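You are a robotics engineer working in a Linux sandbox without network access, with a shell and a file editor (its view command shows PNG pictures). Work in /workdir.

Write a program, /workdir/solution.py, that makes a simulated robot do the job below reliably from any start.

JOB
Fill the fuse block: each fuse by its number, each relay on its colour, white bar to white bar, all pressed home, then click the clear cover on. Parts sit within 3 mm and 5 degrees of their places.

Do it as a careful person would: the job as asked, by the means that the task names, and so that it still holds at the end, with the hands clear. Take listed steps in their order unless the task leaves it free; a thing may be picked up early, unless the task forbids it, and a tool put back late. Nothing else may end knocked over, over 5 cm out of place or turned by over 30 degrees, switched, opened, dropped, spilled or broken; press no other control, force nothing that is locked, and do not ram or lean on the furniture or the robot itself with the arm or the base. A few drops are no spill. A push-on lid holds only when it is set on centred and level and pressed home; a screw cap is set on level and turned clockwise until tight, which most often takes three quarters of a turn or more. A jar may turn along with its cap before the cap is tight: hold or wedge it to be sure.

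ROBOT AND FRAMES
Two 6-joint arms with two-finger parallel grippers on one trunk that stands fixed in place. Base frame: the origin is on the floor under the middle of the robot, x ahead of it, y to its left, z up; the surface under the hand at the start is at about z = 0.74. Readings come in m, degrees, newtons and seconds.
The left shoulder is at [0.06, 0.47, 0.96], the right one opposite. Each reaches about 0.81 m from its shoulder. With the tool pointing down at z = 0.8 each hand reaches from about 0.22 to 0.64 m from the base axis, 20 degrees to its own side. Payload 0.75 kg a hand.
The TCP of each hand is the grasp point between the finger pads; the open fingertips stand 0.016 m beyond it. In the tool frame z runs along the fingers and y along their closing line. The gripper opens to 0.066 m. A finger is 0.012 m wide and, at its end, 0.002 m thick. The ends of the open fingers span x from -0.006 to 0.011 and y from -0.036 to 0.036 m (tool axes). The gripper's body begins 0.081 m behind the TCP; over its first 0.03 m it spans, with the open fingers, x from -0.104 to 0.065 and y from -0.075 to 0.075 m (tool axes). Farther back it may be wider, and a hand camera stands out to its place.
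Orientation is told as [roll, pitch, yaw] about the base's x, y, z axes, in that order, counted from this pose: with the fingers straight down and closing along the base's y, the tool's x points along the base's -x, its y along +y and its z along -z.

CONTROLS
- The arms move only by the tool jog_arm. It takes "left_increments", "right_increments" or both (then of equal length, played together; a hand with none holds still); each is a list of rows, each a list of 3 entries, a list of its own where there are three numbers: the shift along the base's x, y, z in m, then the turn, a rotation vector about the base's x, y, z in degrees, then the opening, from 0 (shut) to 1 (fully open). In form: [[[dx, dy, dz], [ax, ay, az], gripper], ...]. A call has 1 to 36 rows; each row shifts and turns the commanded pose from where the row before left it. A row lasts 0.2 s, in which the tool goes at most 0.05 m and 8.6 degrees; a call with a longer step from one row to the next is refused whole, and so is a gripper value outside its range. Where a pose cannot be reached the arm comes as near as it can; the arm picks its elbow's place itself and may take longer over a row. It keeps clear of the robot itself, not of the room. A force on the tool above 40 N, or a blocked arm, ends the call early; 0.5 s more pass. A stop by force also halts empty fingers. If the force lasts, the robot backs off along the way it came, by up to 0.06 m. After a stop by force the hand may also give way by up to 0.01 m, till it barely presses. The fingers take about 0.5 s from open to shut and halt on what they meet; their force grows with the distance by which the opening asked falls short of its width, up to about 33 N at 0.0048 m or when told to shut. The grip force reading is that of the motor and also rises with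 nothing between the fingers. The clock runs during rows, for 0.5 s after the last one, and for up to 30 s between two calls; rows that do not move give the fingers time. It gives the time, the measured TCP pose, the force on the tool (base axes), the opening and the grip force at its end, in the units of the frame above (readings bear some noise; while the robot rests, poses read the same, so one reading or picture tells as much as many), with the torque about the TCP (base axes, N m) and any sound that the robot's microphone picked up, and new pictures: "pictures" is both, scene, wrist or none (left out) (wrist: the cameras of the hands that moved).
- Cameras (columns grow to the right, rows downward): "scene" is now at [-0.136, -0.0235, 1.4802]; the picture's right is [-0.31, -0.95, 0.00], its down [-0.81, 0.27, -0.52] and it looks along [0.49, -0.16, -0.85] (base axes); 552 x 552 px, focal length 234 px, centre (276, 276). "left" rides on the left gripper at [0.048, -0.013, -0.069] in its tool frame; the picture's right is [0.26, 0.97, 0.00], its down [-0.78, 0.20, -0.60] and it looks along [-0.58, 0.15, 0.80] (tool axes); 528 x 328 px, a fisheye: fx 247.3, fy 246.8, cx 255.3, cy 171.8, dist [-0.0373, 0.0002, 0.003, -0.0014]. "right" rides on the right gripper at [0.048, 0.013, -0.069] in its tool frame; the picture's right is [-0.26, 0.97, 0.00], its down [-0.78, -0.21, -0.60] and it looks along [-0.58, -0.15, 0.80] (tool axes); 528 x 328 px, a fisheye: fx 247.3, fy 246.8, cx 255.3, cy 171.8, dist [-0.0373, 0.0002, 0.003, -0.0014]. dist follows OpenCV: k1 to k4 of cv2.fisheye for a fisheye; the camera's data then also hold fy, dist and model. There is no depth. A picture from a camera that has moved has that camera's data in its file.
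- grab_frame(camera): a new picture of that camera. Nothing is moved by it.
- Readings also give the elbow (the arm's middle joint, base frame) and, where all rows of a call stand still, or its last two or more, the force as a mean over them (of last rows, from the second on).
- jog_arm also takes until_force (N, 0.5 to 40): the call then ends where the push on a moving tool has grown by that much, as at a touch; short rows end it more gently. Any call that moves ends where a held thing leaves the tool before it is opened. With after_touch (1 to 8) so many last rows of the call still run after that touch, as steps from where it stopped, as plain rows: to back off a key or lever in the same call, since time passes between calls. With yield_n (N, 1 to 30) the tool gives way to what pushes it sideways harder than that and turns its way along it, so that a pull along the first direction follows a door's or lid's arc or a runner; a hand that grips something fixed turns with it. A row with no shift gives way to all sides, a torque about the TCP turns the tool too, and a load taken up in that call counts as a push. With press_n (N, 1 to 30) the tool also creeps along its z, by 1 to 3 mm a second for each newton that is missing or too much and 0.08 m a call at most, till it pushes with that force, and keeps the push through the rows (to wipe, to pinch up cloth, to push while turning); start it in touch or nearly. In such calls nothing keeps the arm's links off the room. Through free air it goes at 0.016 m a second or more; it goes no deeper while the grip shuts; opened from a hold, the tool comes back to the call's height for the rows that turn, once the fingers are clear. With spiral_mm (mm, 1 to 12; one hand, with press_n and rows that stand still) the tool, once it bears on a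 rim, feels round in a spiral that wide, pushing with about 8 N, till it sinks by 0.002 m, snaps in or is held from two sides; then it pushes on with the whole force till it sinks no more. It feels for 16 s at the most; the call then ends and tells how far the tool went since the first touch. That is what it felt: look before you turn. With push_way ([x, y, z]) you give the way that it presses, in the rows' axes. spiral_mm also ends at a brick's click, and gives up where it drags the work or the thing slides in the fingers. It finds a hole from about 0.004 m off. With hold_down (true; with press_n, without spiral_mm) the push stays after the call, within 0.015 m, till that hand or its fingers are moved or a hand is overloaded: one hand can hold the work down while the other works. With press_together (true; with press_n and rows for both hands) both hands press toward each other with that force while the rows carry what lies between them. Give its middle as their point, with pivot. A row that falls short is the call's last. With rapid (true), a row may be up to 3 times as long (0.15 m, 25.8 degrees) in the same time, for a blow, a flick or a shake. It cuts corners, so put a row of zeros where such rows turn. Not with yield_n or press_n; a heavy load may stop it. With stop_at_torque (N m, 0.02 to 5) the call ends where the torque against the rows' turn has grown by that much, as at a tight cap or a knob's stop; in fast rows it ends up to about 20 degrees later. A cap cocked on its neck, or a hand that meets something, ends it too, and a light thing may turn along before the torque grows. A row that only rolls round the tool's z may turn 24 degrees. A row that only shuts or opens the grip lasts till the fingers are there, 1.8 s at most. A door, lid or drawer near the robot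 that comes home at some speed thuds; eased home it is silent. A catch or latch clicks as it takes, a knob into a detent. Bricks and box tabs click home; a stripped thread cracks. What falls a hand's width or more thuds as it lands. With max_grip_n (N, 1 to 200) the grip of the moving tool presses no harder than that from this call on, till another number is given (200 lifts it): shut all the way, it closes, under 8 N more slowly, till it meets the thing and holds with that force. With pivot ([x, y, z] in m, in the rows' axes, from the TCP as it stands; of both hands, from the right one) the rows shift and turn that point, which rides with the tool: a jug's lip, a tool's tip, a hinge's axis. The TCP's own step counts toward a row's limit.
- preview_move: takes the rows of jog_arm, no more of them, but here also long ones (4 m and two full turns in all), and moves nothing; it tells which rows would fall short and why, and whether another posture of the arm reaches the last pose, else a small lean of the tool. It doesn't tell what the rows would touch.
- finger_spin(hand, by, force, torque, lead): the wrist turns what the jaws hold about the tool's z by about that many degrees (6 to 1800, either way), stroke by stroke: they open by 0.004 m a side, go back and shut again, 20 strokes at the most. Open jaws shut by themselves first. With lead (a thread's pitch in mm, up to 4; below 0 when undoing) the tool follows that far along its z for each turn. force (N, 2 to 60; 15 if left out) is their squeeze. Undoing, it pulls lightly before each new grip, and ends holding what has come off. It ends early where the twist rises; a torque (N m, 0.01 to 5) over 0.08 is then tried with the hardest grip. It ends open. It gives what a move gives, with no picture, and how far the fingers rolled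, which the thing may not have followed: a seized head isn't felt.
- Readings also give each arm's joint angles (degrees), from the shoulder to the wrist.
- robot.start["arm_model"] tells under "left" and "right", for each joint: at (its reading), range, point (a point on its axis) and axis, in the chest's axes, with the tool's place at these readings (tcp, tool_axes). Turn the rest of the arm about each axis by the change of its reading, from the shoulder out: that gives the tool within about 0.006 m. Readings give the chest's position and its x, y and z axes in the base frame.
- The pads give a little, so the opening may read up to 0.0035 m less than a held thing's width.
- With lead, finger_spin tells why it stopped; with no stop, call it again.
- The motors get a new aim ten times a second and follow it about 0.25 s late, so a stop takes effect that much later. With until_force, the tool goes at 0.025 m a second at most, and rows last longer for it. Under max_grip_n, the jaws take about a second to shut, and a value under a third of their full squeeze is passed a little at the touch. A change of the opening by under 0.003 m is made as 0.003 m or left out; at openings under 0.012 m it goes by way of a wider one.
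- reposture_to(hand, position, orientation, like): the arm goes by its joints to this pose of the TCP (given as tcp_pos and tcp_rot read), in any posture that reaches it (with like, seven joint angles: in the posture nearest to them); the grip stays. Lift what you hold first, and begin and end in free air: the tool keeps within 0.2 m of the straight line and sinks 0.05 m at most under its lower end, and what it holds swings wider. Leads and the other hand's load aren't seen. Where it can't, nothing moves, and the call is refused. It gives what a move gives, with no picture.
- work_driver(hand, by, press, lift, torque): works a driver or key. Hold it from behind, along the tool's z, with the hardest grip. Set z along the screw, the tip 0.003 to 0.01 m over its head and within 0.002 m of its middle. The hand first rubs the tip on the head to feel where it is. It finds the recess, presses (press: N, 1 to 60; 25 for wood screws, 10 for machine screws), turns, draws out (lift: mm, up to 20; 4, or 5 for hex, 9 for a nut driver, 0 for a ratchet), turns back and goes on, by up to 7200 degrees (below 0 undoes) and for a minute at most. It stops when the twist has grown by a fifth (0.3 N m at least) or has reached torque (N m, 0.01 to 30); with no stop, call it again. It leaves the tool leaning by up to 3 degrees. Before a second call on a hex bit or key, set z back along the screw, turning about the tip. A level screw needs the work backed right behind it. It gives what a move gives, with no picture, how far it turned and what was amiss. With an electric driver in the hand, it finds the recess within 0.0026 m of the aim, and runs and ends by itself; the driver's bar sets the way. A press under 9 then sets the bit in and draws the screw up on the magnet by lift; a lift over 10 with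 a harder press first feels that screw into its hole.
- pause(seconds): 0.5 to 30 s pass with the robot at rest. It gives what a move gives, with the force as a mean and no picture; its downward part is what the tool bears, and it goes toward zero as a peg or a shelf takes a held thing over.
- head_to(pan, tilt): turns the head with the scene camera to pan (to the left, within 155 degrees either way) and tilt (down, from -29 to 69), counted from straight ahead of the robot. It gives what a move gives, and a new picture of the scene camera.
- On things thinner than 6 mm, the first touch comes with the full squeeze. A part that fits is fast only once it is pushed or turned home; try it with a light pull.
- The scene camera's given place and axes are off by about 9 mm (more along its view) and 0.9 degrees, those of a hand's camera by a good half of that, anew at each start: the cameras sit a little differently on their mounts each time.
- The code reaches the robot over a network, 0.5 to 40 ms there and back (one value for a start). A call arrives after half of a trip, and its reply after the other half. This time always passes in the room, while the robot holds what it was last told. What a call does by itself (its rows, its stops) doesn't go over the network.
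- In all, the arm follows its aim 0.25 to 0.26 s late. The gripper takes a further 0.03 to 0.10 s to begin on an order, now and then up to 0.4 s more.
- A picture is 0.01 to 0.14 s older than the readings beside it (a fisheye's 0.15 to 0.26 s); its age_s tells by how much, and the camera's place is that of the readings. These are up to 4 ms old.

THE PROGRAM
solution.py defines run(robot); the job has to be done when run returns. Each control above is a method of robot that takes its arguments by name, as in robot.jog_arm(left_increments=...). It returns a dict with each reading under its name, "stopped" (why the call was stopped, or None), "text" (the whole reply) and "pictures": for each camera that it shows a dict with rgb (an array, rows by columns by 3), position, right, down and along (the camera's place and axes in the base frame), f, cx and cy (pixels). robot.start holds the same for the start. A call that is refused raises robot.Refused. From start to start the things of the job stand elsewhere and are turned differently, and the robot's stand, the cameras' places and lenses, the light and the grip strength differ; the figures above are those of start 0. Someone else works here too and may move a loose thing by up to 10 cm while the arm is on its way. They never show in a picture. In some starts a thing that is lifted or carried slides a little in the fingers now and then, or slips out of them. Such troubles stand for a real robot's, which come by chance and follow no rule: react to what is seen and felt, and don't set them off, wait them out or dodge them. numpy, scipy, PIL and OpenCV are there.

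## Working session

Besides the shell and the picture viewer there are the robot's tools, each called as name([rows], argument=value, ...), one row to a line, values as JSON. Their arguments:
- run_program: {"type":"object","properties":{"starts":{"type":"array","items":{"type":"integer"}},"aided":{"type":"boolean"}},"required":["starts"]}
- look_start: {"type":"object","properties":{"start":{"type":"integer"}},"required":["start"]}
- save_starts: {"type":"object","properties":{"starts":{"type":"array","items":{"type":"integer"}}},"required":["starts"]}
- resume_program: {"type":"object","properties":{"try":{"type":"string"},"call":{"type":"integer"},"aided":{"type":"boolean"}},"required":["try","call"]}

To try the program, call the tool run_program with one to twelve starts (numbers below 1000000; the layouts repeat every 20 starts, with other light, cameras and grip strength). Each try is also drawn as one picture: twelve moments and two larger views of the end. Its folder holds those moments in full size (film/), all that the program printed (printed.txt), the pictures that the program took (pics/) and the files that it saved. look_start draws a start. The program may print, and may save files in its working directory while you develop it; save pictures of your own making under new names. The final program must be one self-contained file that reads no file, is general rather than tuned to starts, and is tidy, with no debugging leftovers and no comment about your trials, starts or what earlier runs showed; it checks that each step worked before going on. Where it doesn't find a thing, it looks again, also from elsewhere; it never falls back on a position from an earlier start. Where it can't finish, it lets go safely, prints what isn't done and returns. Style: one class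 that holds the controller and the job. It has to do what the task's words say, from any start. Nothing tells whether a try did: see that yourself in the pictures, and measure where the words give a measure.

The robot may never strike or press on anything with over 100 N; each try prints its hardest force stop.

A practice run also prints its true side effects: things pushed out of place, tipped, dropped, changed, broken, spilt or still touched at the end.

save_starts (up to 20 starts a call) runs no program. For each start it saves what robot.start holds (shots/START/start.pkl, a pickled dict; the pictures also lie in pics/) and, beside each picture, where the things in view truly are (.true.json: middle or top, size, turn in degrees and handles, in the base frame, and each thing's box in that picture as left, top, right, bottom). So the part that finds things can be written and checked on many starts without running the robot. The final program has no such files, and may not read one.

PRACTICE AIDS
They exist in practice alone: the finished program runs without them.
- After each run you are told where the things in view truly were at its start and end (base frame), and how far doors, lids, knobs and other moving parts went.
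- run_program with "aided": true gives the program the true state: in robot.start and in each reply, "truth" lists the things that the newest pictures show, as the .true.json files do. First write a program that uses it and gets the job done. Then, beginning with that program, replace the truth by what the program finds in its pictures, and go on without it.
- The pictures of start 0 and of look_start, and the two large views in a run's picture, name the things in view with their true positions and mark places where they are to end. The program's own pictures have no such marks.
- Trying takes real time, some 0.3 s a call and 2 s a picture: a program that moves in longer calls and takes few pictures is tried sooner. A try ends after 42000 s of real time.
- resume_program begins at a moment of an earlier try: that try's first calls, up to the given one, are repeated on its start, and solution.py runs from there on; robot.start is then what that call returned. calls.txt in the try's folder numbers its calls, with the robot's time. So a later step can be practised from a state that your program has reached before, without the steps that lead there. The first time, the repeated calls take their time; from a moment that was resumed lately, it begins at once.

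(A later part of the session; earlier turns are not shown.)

run_program(starts=[40,53], aided=true)

```text
start 40: the program ran to its end; ended at 77 s after 34 calls; force stops 0; side effects: none; picture: runs/018_start40/film.png
truly, at the start (base frame, m): fuse block middle [0.336, -0.255, 0.769], turned -89.0 degrees; blue cube relay middle [0.374, 0.004, 0.772], turned -89.0 degrees; grey cube relay middle [0.451, -0.1, 0.754], turned -27.0 degrees; green cube relay middle [0.412, 0.136, 0.754], turned -30.0 degrees; brown cube relay middle [0.375, -0.046, 0.772], turned -179.0 degrees; thirty amp fuse middle [0.258, 0.123, 0.744], turned -95.0 degrees; twenty amp fuse middle [0.28, -0.037, 0.771], turned -89.0 degrees; fifty amp fuse middle [0.281, -0.068, 0.771], turned -89.0 degrees; sixty amp fuse middle [0.25, 0.193, 0.744], turned 113.0 degrees; twenty amp fuse middle [0.282, -0.099, 0.771], turned -89.0 degrees; forty amp fuse middle [0.28, -0.006, 0.771], turned -89.0 degrees; clear fuse cover middle [0.342, -0.503, 0.784], turned -99.0 degrees; blue work board middle [0.332, -0.255, 0.753], turned -89.0 degrees; multimeter knob middle [0.541, -0.35, 0.776], turned to 0.0 degrees (shut 0.0, open 120.0); lithium cell middle [0.502, -0.25, 0.749], turned -78.0 degrees; multimeter middle [0.555, -0.355, 0.754], turned -90.0 degrees
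truly, at the end (base frame, m): fuse block middle [0.336, -0.255, 0.769], turned -89.0 degrees; blue cube relay middle [0.374, 0.004, 0.772], turned -89.0 degrees; grey cube relay middle [0.451, -0.1, 0.754], turned -27.0 degrees; green cube relay middle [0.412, 0.136, 0.754], turned -30.0 degrees; brown cube relay middle [0.375, -0.046, 0.772], turned -179.0 degrees; thirty amp fuse middle [0.258, 0.123, 0.744], turned -95.0 degrees; twenty amp fuse middle [0.28, -0.037, 0.771], turned -89.0 degrees; fifty amp fuse middle [0.281, -0.068, 0.771], turned -89.0 degrees; sixty amp fuse middle [0.25, 0.193, 0.744], turned 113.0 degrees; twenty amp fuse middle [0.282, -0.099, 0.771], turned -89.0 degrees; forty amp fuse middle [0.28, -0.006, 0.771], turned -89.0 degrees; clear fuse cover middle [0.342, -0.503, 0.784], turned -99.0 degrees; sponge middle [0.515, -0.01, 0.756]; scrap basin middle [0.645, 0.16, 0.791], turned -90.0 degrees; dead capacitor middle [0.655, 0.12, 0.762], turned -90.0 degrees; blue work board middle [0.332, -0.255, 0.753], turned -89.0 degrees
truly, parts that move: multimeter knob turns from 0 (shut) to 120 (open) degrees: 0 at the start, 0 to 0 on the way, 0 at the end
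views 15 cpu 7.5 time 77.2 {'board': np.float64(0.7747173093650334), 'block': np.float64(0.7105822354441139)} ['green', 'yellow', 'red', 'blue', 'yellow', 'orange', 'blue', 'grey', 'green', 'brown']
block err [ 1.9 -2.6 -0.1] yaw -89.5/-89.0 [-0.5  0.7 -1.3 -0.6  1.9 -0.1] [ 1.5  0.1 -0.3 -2.1 -3.1 -2.4]
  green fuse sc 0.89 lead 0.12 [3.6 1.5 0.2] 90/88
  yellow fuse sc 0.74 lead 0.20 [ 2.3  1.2 -1.2] 0/0
  blue fuse sc 1.01 lead 0.33 [4.9 1.5 0.1] 90/88
  orange fuse sc 0.75 lead 0.18 [ 1.8  1.3 -1.2] 0/0
  blue relay sc 1.03 lead 0.35 [ 2.7 -0.8 -0.1] 0/0
  grey relay sc 0.91 lead 0.12 [ 1.8 -2.4 -0.1] 90/90
  green relay sc 0.97 lead 0.22 [ 5.5 -0.8 -0.1] 90/90

start 53: the program ran to its end; ended at 73 s after 35 calls; force stops 0; side effects: none; picture: runs/018_start53/film.png
truly, at the start (base frame, m): fuse block middle [0.43, -0.132, 0.769], turned -78.0 degrees; blue cube relay middle [0.442, 0.15, 0.772], turned -90.0 degrees; grey cube relay middle [0.524, 0.068, 0.754], turned -63.0 degrees; green cube relay middle [0.513, 0.238, 0.761], turned -22.0 degrees; brown cube relay middle [0.442, 0.1, 0.772], turned 180.0 degrees; thirty amp fuse middle [0.349, 0.173, 0.771], turned -90.0 degrees; twenty amp fuse middle [0.389, 0.101, 0.756], turned 76.0 degrees; fifty amp fuse middle [0.393, 0.031, 0.756], turned 64.0 degrees; sixty amp fuse middle [0.349, 0.204, 0.771], turned -90.0 degrees; twenty amp fuse middle [0.348, 0.049, 0.771], turned -90.0 degrees; forty amp fuse middle [0.348, 0.142, 0.771], turned -90.0 degrees; clear fuse cover middle [0.406, -0.396, 0.784], turned -81.0 degrees; blue work board middle [0.395, -0.108, 0.753], turned -90.0 degrees; lithium cell middle [0.552, -0.1, 0.749], turned -78.0 degrees; multimeter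 knob middle [0.591, -0.2, 0.776], turned to 0.0 degrees (shut 0.0, open 120.0); lithium cell middle [0.605, -0.068, 0.749], turned 8.0 degrees
truly, at the end (base frame, m): fuse block middle [0.43, -0.132, 0.769], turned -78.0 degrees; blue cube relay middle [0.442, 0.15, 0.772], turned -90.0 degrees; grey cube relay middle [0.524, 0.068, 0.754], turned -63.0 degrees; green cube relay middle [0.513, 0.238, 0.761], turned -22.0 degrees; brown cube relay middle [0.442, 0.1, 0.772], turned 180.0 degrees; thirty amp fuse middle [0.349, 0.173, 0.771], turned -90.0 degrees; twenty amp fuse middle [0.389, 0.101, 0.756], turned 76.0 degrees; fifty amp fuse middle [0.393, 0.031, 0.756], turned 64.0 degrees; sixty amp fuse middle [0.349, 0.204, 0.771], turned -90.0 degrees; twenty amp fuse middle [0.348, 0.049, 0.771], turned -90.0 degrees; forty amp fuse middle [0.348, 0.142, 0.771], turned -90.0 degrees; clear fuse cover middle [0.406, -0.396, 0.784], turned -81.0 degrees; sponge middle [0.565, 0.14, 0.756]; scrap basin middle [0.695, 0.31, 0.791], turned -90.0 degrees; dead capacitor middle [0.705, 0.27, 0.762], turned -90.0 degrees; usb hub middle [0.565, 0.54, 0.749], turned -90.0 degrees
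truly, parts that move: multimeter knob turns from 0 (shut) to 120 (open) degrees: 0 at the start, 0 to 0 on the way, 0 at the end
views 15 cpu 8.5 time 73.4 {'board': np.float64(0.8187116564417178), 'block': np.float64(0.6872396819386596)} ['green', 'yellow', 'red', 'blue', 'yellow', 'orange', 'blue', 'grey', 'green', 'brown']
block err [-2.  -0.8 -0.1] yaw -77.5/-78.0 [ 0.1  0.1 -0.2 -0.2  0.8 -2.7] [ 0.6  0.   0.2 -1.3 -0.2  2.3]
  green fuse sc 0.56 lead 0.10 [ 244.  -239.2  -14.1] 147/0
```

```bash
cd /workdir && wc -l src/*.py && cat build.sh solution.py
```

```text
  214 src/1_geometry.py
   77 src/2_things.py
  230 src/3_vision.py
  159 src/4_parts.py
  321 src/5_control.py
    4 src/7_end.py
 1005 total
#!/bin/sh
cd /workdir && cat src/*.py > job.py
import sys,pickle,time; sys.path.insert(0,'/workdir')
from job import *
from dev import *
def run(robot):
    s=FuseBlockJob(Spy(robot)); t0=time.process_time()
    for h in SIDE: s.reposture(h,PARKED[h])
    try: V=s.survey()
    except RuntimeError as e: print('FAIL',e); return
    print('views',len(V),'cpu %.1f'%(time.process_time()-t0),'time',s.reply['time'],s.found,[p.colour for p in s.parts])
    TR={}
    for _,_,r in calls_here():
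        for t in r.get('truth',[]): TR[t['name'],tuple(t.get('centre',[]))]=t
    report(s,list(TR.values()))
    s.robot=None; pickle.dump((s,V),open('state.pkl','wb'))
```

```bash
cd /workdir && cat src/1_geometry.py src/2_things.py
```

```text
"""Fills the fuse block with its fuses and relays and clicks the cover on.

The hand cameras first calibrate both arms against the work board and the block. Upright parts are taken from above by
the right hand. Lying parts are taken by the left hand and handed over, after being laid down anew where need be.
The right hand feels each part into its socket, presses it home and looks whether it sits.

Poses are 4 x 4 matrices in metres. A part's frame has its origin in the middle of its body and z away from its pins.
"""
from types import SimpleNamespace as Record

import cv2
import numpy as np
from scipy import ndimage
from scipy.spatial.transform import Rotation

MM, DEG = 1e-3, np.pi / 180
X, Y, Z = np.eye(3)


# ---------------------------------------------------------------------------------------------------------- geometry

def pose(R=np.eye(3), p=(0, 0, 0)):
    T = np.eye(4)
    T[:3, :3], T[:3, 3] = R, p
    return T


def shift(p):
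    return pose(p=p)


def spin(v):
    return cv2.Rodrigues(np.asarray(v, float))[0]


def rotvec(R):
    return Rotation.from_matrix(R).as_rotvec()


def twist(v):
    return pose(spin(v[3:]), v[:3])


def untwist(T):
    return np.r_[T[:3, 3], rotvec(T[:3, :3])]


def inverse(T):
    return pose(T[:3, :3].T, -T[:3, :3].T @ T[:3, 3])


def carry(T, points):
    return np.asarray(points) @ T[:3, :3].T + T[:3, 3]


def adjoint(T):
    R = T[:3, :3]
    return np.block([[R, np.cross(T[:3, 3], R.T).T], [np.zeros((3, 3)), R]])


def length(v):
    return np.sqrt((v * v).sum(-1))


def unit(v):
    return v / (length(v)[..., None] + 1e-12)


def angle(a, b):
    return np.arccos(np.clip(a @ b, -1, 1))


def squared_up(R):
    u, _, v = np.linalg.svd(R)
    return u @ v


def lattice(*axes):
    return np.stack(np.meshgrid(*axes, indexing='ij'), -1)


def box(low, high, frame=np.eye(4)):
    """A box between two corners, given in millimetres in a frame."""
    low, high = np.array(low) * MM, np.array(high) * MM
    return Record(pose=frame @ shift((low + high) / 2), half=np.abs(high - low) / 2)


def moved(T, boxes):
    return [Record(pose=T @ b.pose, half=b.half) for b in boxes]


def gap(points, boxes):
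    """The distance of each point from the nearest box, below zero inside one."""
    nearest = np.ones(points.shape[:-1])
    for b in boxes:
        out = np.abs(carry(inverse(b.pose), points)) - b.half
        nearest = np.minimum(nearest, length(np.maximum(out, 0)) + np.minimum(out.max(-1), 0))
    return nearest


def behind(points, eye, half):
    """Whether a box about the origin stands between each point and the eye."""
    a, b = (-half - points) / (eye - points + 1e-12), (half - points) / (eye - points + 1e-12)
    return np.maximum(np.minimum(a, b).max(-1), 0) < np.minimum(np.maximum(a, b).min(-1), 1)


def hidden(points, eye, boxes):
    out = np.zeros(points.shape[:-1], bool)
    for b in boxes:
        T = inverse(b.pose)
        out |= behind(carry(T, points), carry(T, eye), b.half - 1.5 * MM)
    return out


def edge_set(rows):
    """Points on edges, each with its direction, the normals of its two faces and the step of colour across it."""
    return Record(**dict(zip(('at', 'along', 'first', 'second', 'step'), map(np.array, zip(*rows)))))


def wire(b, spacing, step=(0, 0, 0)):
    """Rows for edge_set along the twelve edges of a box that is square to its frame."""
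    rows = []
    for along, first, second in ((X, Y, Z), (Y, Z, X), (Z, X, Y)):
        count = max(2, round(2 * b.half @ along / spacing))
        rows += [(b.pose[:3, 3] + b.half * (i * first + j * second + t * along), along, i * first, j * second, step)
                 for i in (-1, 1) for j in (-1, 1) for t in (np.arange(count) + .5) / count * 1.8 - .9]
    return rows


def border(x, y, width, height, spacing, step, sides=(X, -X, Y, -Y)):
    """Rows for edge_set round a flat rectangle, given in millimetres."""
    rows, half = [], np.array([width, height, 0]) / 2
    for out in sides:
        along = np.cross(Z, out)
        count = max(1, int(2 * half @ np.abs(along) / spacing))
        rows += [(([x, y, 0] + half * (out + t * along)) * MM, along, out, out, step)
                 for t in (np.arange(count) + .5) / count * 2 - 1]
    return rows


# ---------------------------------------------------------------------------------------------------------- the robot

SIDE = {'right': 1, 'left': -1}
OTHER = {'right': 'left', 'left': 'right'}
JOINT_POINTS = np.array([[0, 0, 0], [0, 0, 0], [.0595, 0, .3], [.0595, 0, .5], [.0595, 0, .6], [.0595, 0, .7]])
JOINT_RANGE = np.array([[-175, -104, 2, -175, -105, -175], [175, 70, 178, 175, 126, 175]]) * DEG
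OPEN = .066
TIP = np.array([3.6, 0, 15.7]) * MM  # the middle between the fingertips, in the tool frame
DOWN = np.diag([-1., 1, -1])  # the tool's axes at roll, pitch and yaw zero
BASE_PLATE = box((-300, -700, 600), (168, 700, 820))


def shoulder(hand):
    return np.array([.0603, -.47 * SIDE[hand], .96])


def chain(hand, q):
    """The tool's pose at joint angles q, and the six joints' screws."""
    T, screws = shift(shoulder(hand)), []
    for axis, point, turn in zip((SIDE[hand] * Z, Y, Y, SIDE[hand] * Z, Y, SIDE[hand] * Z), JOINT_POINTS, q):
        (a, b, c), (x, y, z), R = T[:3, :3] @ axis, carry(T, point), spin(axis * turn)
        screws.append((y * c - z * b, z * a - x * c, x * b - y * a, a, b, c))
        T = T @ pose(R, point - R @ point)
    return T @ shift([.0595, 0, .7998]), np.array(screws).T


def forward(hand, q):
    return chain(hand, q)[0]


def joints(hand, T, margin=0.):
    """The joint angles, elbow up, that put the tool at T; None where that leaves less than the margin."""
    wrist = T[:3, 3] - .1998 * T[:3, 2] - shoulder(hand)
    span, upper, fore, side = length(wrist), np.hypot(.0595, .3), .3, SIDE[hand]
    if not .1 < span < upper + fore - .001 - .15 * margin:
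        return None
    yaw, slope = np.arctan2(wrist[1], wrist[0]), np.arctan2(length(wrist[:2]), wrist[2])
    first = slope - np.arccos((upper ** 2 + span ** 2 - fore ** 2) / (2 * upper * span)) - np.arctan2(.0595, .3)
    second = slope + np.arccos((fore ** 2 + span ** 2 - upper ** 2) / (2 * fore * span))
    M = (spin(Z * yaw) @ spin(Y * second)).T @ T[:3, :3]
    q = np.array([side * yaw, first, second - first, side * np.arctan2(M[1, 2], M[0, 2]), angle(M[2], Z),
                  side * np.arctan2(M[2, 1], -M[2, 0])])
    return q if np.all(q > JOINT_RANGE[0] + margin) and np.all(q < JOINT_RANGE[1] - margin) else None


def camera_mount(hand):
    s = SIDE[hand]
    axes = [[-.2565 * s, .9666, 0], [-.776, -.206 * s, -.597], [-.5765, -.153 * s, .8027]]
    return pose(squared_up(np.array(axes).T), [.0477, .0128 * s, -.069])


def finger_points(width, depths, across=2):
    """Points on both fingers at some depths from their tips (mm), in the tool frame."""
    return np.array([[[x, side * (width / 2 / MM + y), 15.7 - d] for d in depths for y in (.103 * d, 1.9 + .446 * d)
                      for x in np.linspace(-1.33 - .365 * d, 8.6 + .196 * d, across)] for side in (-1, 1)]) * MM


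GRIPPER_BODY = np.vstack([lattice(*(np.linspace(a, b, 4) for a, b in zip(low, high))).reshape(-1, 3) * MM
                          for low, high in (((-35, -75, -111), (30, 75, -81)), ((35, -35, -100), (68, 35, -64)),
                                            ((-104, -40, -150), (-35, 40, -102)))])


def hand_points(width):
    fingers = finger_points(width, (0, 4, 8, 13, 18, 24, 32, 42, 55, 70), 3)
    return np.vstack([*fingers, GRIPPER_BODY])


def gripping(approach, closing, tip):
    """The tool pose with its fingertips at a point."""
    R = np.c_[np.cross(closing, approach), closing, approach]
    return pose(R, tip - R @ TIP)


# --------------------------------------------------------------------------------------------------------- the things

# The board's frame lies in the middle of its top, x along it away from the racks, y toward the relay rack.
BOARD_LEVEL, BLOCK_HEIGHT, COVER_HEIGHT = .752, .034, .048
TABLE = box((-900, -125, -60), (360, 600, -12))
BOARD = box((-344.2, -98.9, -20), (344.2, 98.9, 0))
RACKS = [box((-328.1, -70.7, -5), (-141.3, -26, 13.5)), box((-333.4, 24.1, -5), (-132.8, 68.2, 13.5))]
BEYOND = box((-900, 150, -20), (400, 600, 105))  # the cluttered bench behind the board, best kept out of
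RACK_PLACES = {'fuse': [(-156.5 - 31 * i, -48.4) for i in range(6)], 'relay': [(-158 - 50 * i, 46) for i in range(4)]}
BLUE_ON_WOOD = np.array([-.75, .1, .65])
BOARD_EDGES = edge_set(border(0, 0, *BOARD.half[:2] * 2 / MM, 6, BLUE_ON_WOOD)
                       + wire(box((-328.1, -70.7, 0), (-141.3, -26, 13.5)), 5 * MM, -BLUE_ON_WOOD)
                       + wire(box((-333.4, 24.1, 0), (-132.8, 68.2, 13.5)), 5 * MM, -BLUE_ON_WOOD))

# The block's frame lies in the middle of its top, x along the rows, y from the fuses toward the relays.
BLOCK = [box((-110, -68, -34), (110, 54, -27)), box((-95, -47, -34), (95, 47, -12)), box((-90, -42, -34), (90, 42, 0))]
SOCKETS = [('fuse', -75 + 30 * i, -19) for i in range(6)] + [('relay', 45 * i - 67.5, 22.7) for i in range(4)]
MARKS = {'fuse': {'green': (60, 150, 70), 'yellow': (225, 190, 50), 'red': (205, 65, 60), 'blue': (65, 105, 195),
                  'orange': (235, 135, 65)},
         'relay': {'blue': (65, 105, 195), 'grey': (190, 185, 178), 'green': (60, 150, 70), 'brown': (165, 100, 62)}}
BLOCK_GREY, SLOT_BLACK, BAR_WHITE = (105, 103, 100), (25, 23, 22), (235, 235, 220)

# The cover's frame lies in the middle of its roof.
COVER = [box((-93.5, -45.5, -48), (93.5, 45.5, 0)), box((-30, -7, 0), (30, 7, 16))]
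COVER_EDGES = edge_set(wire(COVER[0], 6 * MM) + wire(COVER[1], 4 * MM))

PAINT = {'green': [(46, 118, 44), (56, 116, 64)], 'blue': [(42, 80, 138), (60, 82, 124)], 'yellow': [(205, 162, 34)],
         'red': [(205, 52, 34)], 'orange': [(205, 107, 32)], 'grey': [(212, 196, 172)], 'brown': [(156, 95, 56)],
         'brass': [(118, 79, 30)]}
GROUND = [(150, 106, 61)] * 7 + [(110, 72, 38)] + [(100, 113, 115)] * 4 + [(92, 88, 80)] * 2 + [(60, 52, 42)]


def part_shape(size, pins, pin_width, pin_length):
    """A part's body and its flat pins, each at (x, y) and wide along an axis; in millimetres."""
    half, rows = np.array(size) / 2, []
    for x, y, wide in pins:
        root, side = np.array([x, y, -half[2]]), wide * pin_width / 2
        rows += [((root + s * side - t * pin_length * Z) * MM, Z, s * wide, s * wide, 0)
                 for s in (-1, 1) for t in (.3, .55, .8)]
        rows += [((root + s * side - pin_length * Z) * MM, wide, -Z, -Z, 0) for s in (-.6, .6)]
    body, pin_edges = box(-half, half), edge_set(rows)
    spread = np.abs(pin_edges.at).max(0) / MM + [.5, .5, 0]
    return Record(half=body.half, pins=pins, pin_width=pin_width, pin_length=pin_length * MM, pin_edges=pin_edges,
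                  boxes=[body, box(-spread, [*spread[:2], -half[2]])], outline=edge_set(wire(body, 7 * MM)),
                  edges=edge_set(wire(body, 4.5 * MM)), points=np.vstack([CORNERS * body.half, pin_edges.at]))


SHAPE = {'fuse': part_shape((8.4, 29, 21.4), [(0, 8.12, Y), (0, -8.12, Y)], 8, 12.7),
         'relay': part_shape((27.8, 27.8, 25), [(0, 8.33, X), (8.6, 0, Y), (-8.6, 0, Y), (0, -7.89, Y)], 6.3, 12)}


def socket_marks(kind, x, y):
    """The coloured stripes or frame round a socket, as rectangles with the sides that show."""
    if kind == 'fuse':
        return [(x + s * 5.8, y, 2.36, 30.2, (X, -X, Y, -Y)) for s in (-1, 1)]
    return [(x + s * 17, y, 5.3, 29, (X, -X, -Y)) for s in (-1, 1)] + [(x, y + 17.1, 28.7, 4.9, (-Y,))]


def block_pattern(colours):
    """The rectangles on the block's top with their colours; marks whose colour is None are left out."""
    out = []
    for (kind, x, y), colour in zip(SOCKETS, colours):
        for dx, dy, wide in SHAPE[kind].pins:
            size = 2.3 + np.abs(wide[:2]) * (SHAPE[kind].pin_width - .6)
            out.append((x + dx, y + dy, *size, (X, -X, Y, -Y), SLOT_BLACK))
        if kind == 'relay':
            out.append((x, y - 16.7, 23.6, 5, (X, -X, Y, -Y), BAR_WHITE))
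        if colour is not None:
            out += [(*mark, colour) for mark in socket_marks(kind, x, y)]
    return out


def block_edges(colours):
    return edge_set([row for *place, sides, colour in block_pattern(colours)
                     for row in border(*place, 3.5, np.log(np.add(colour, 15) / np.add(BLOCK_GREY, 15)), sides)])
```

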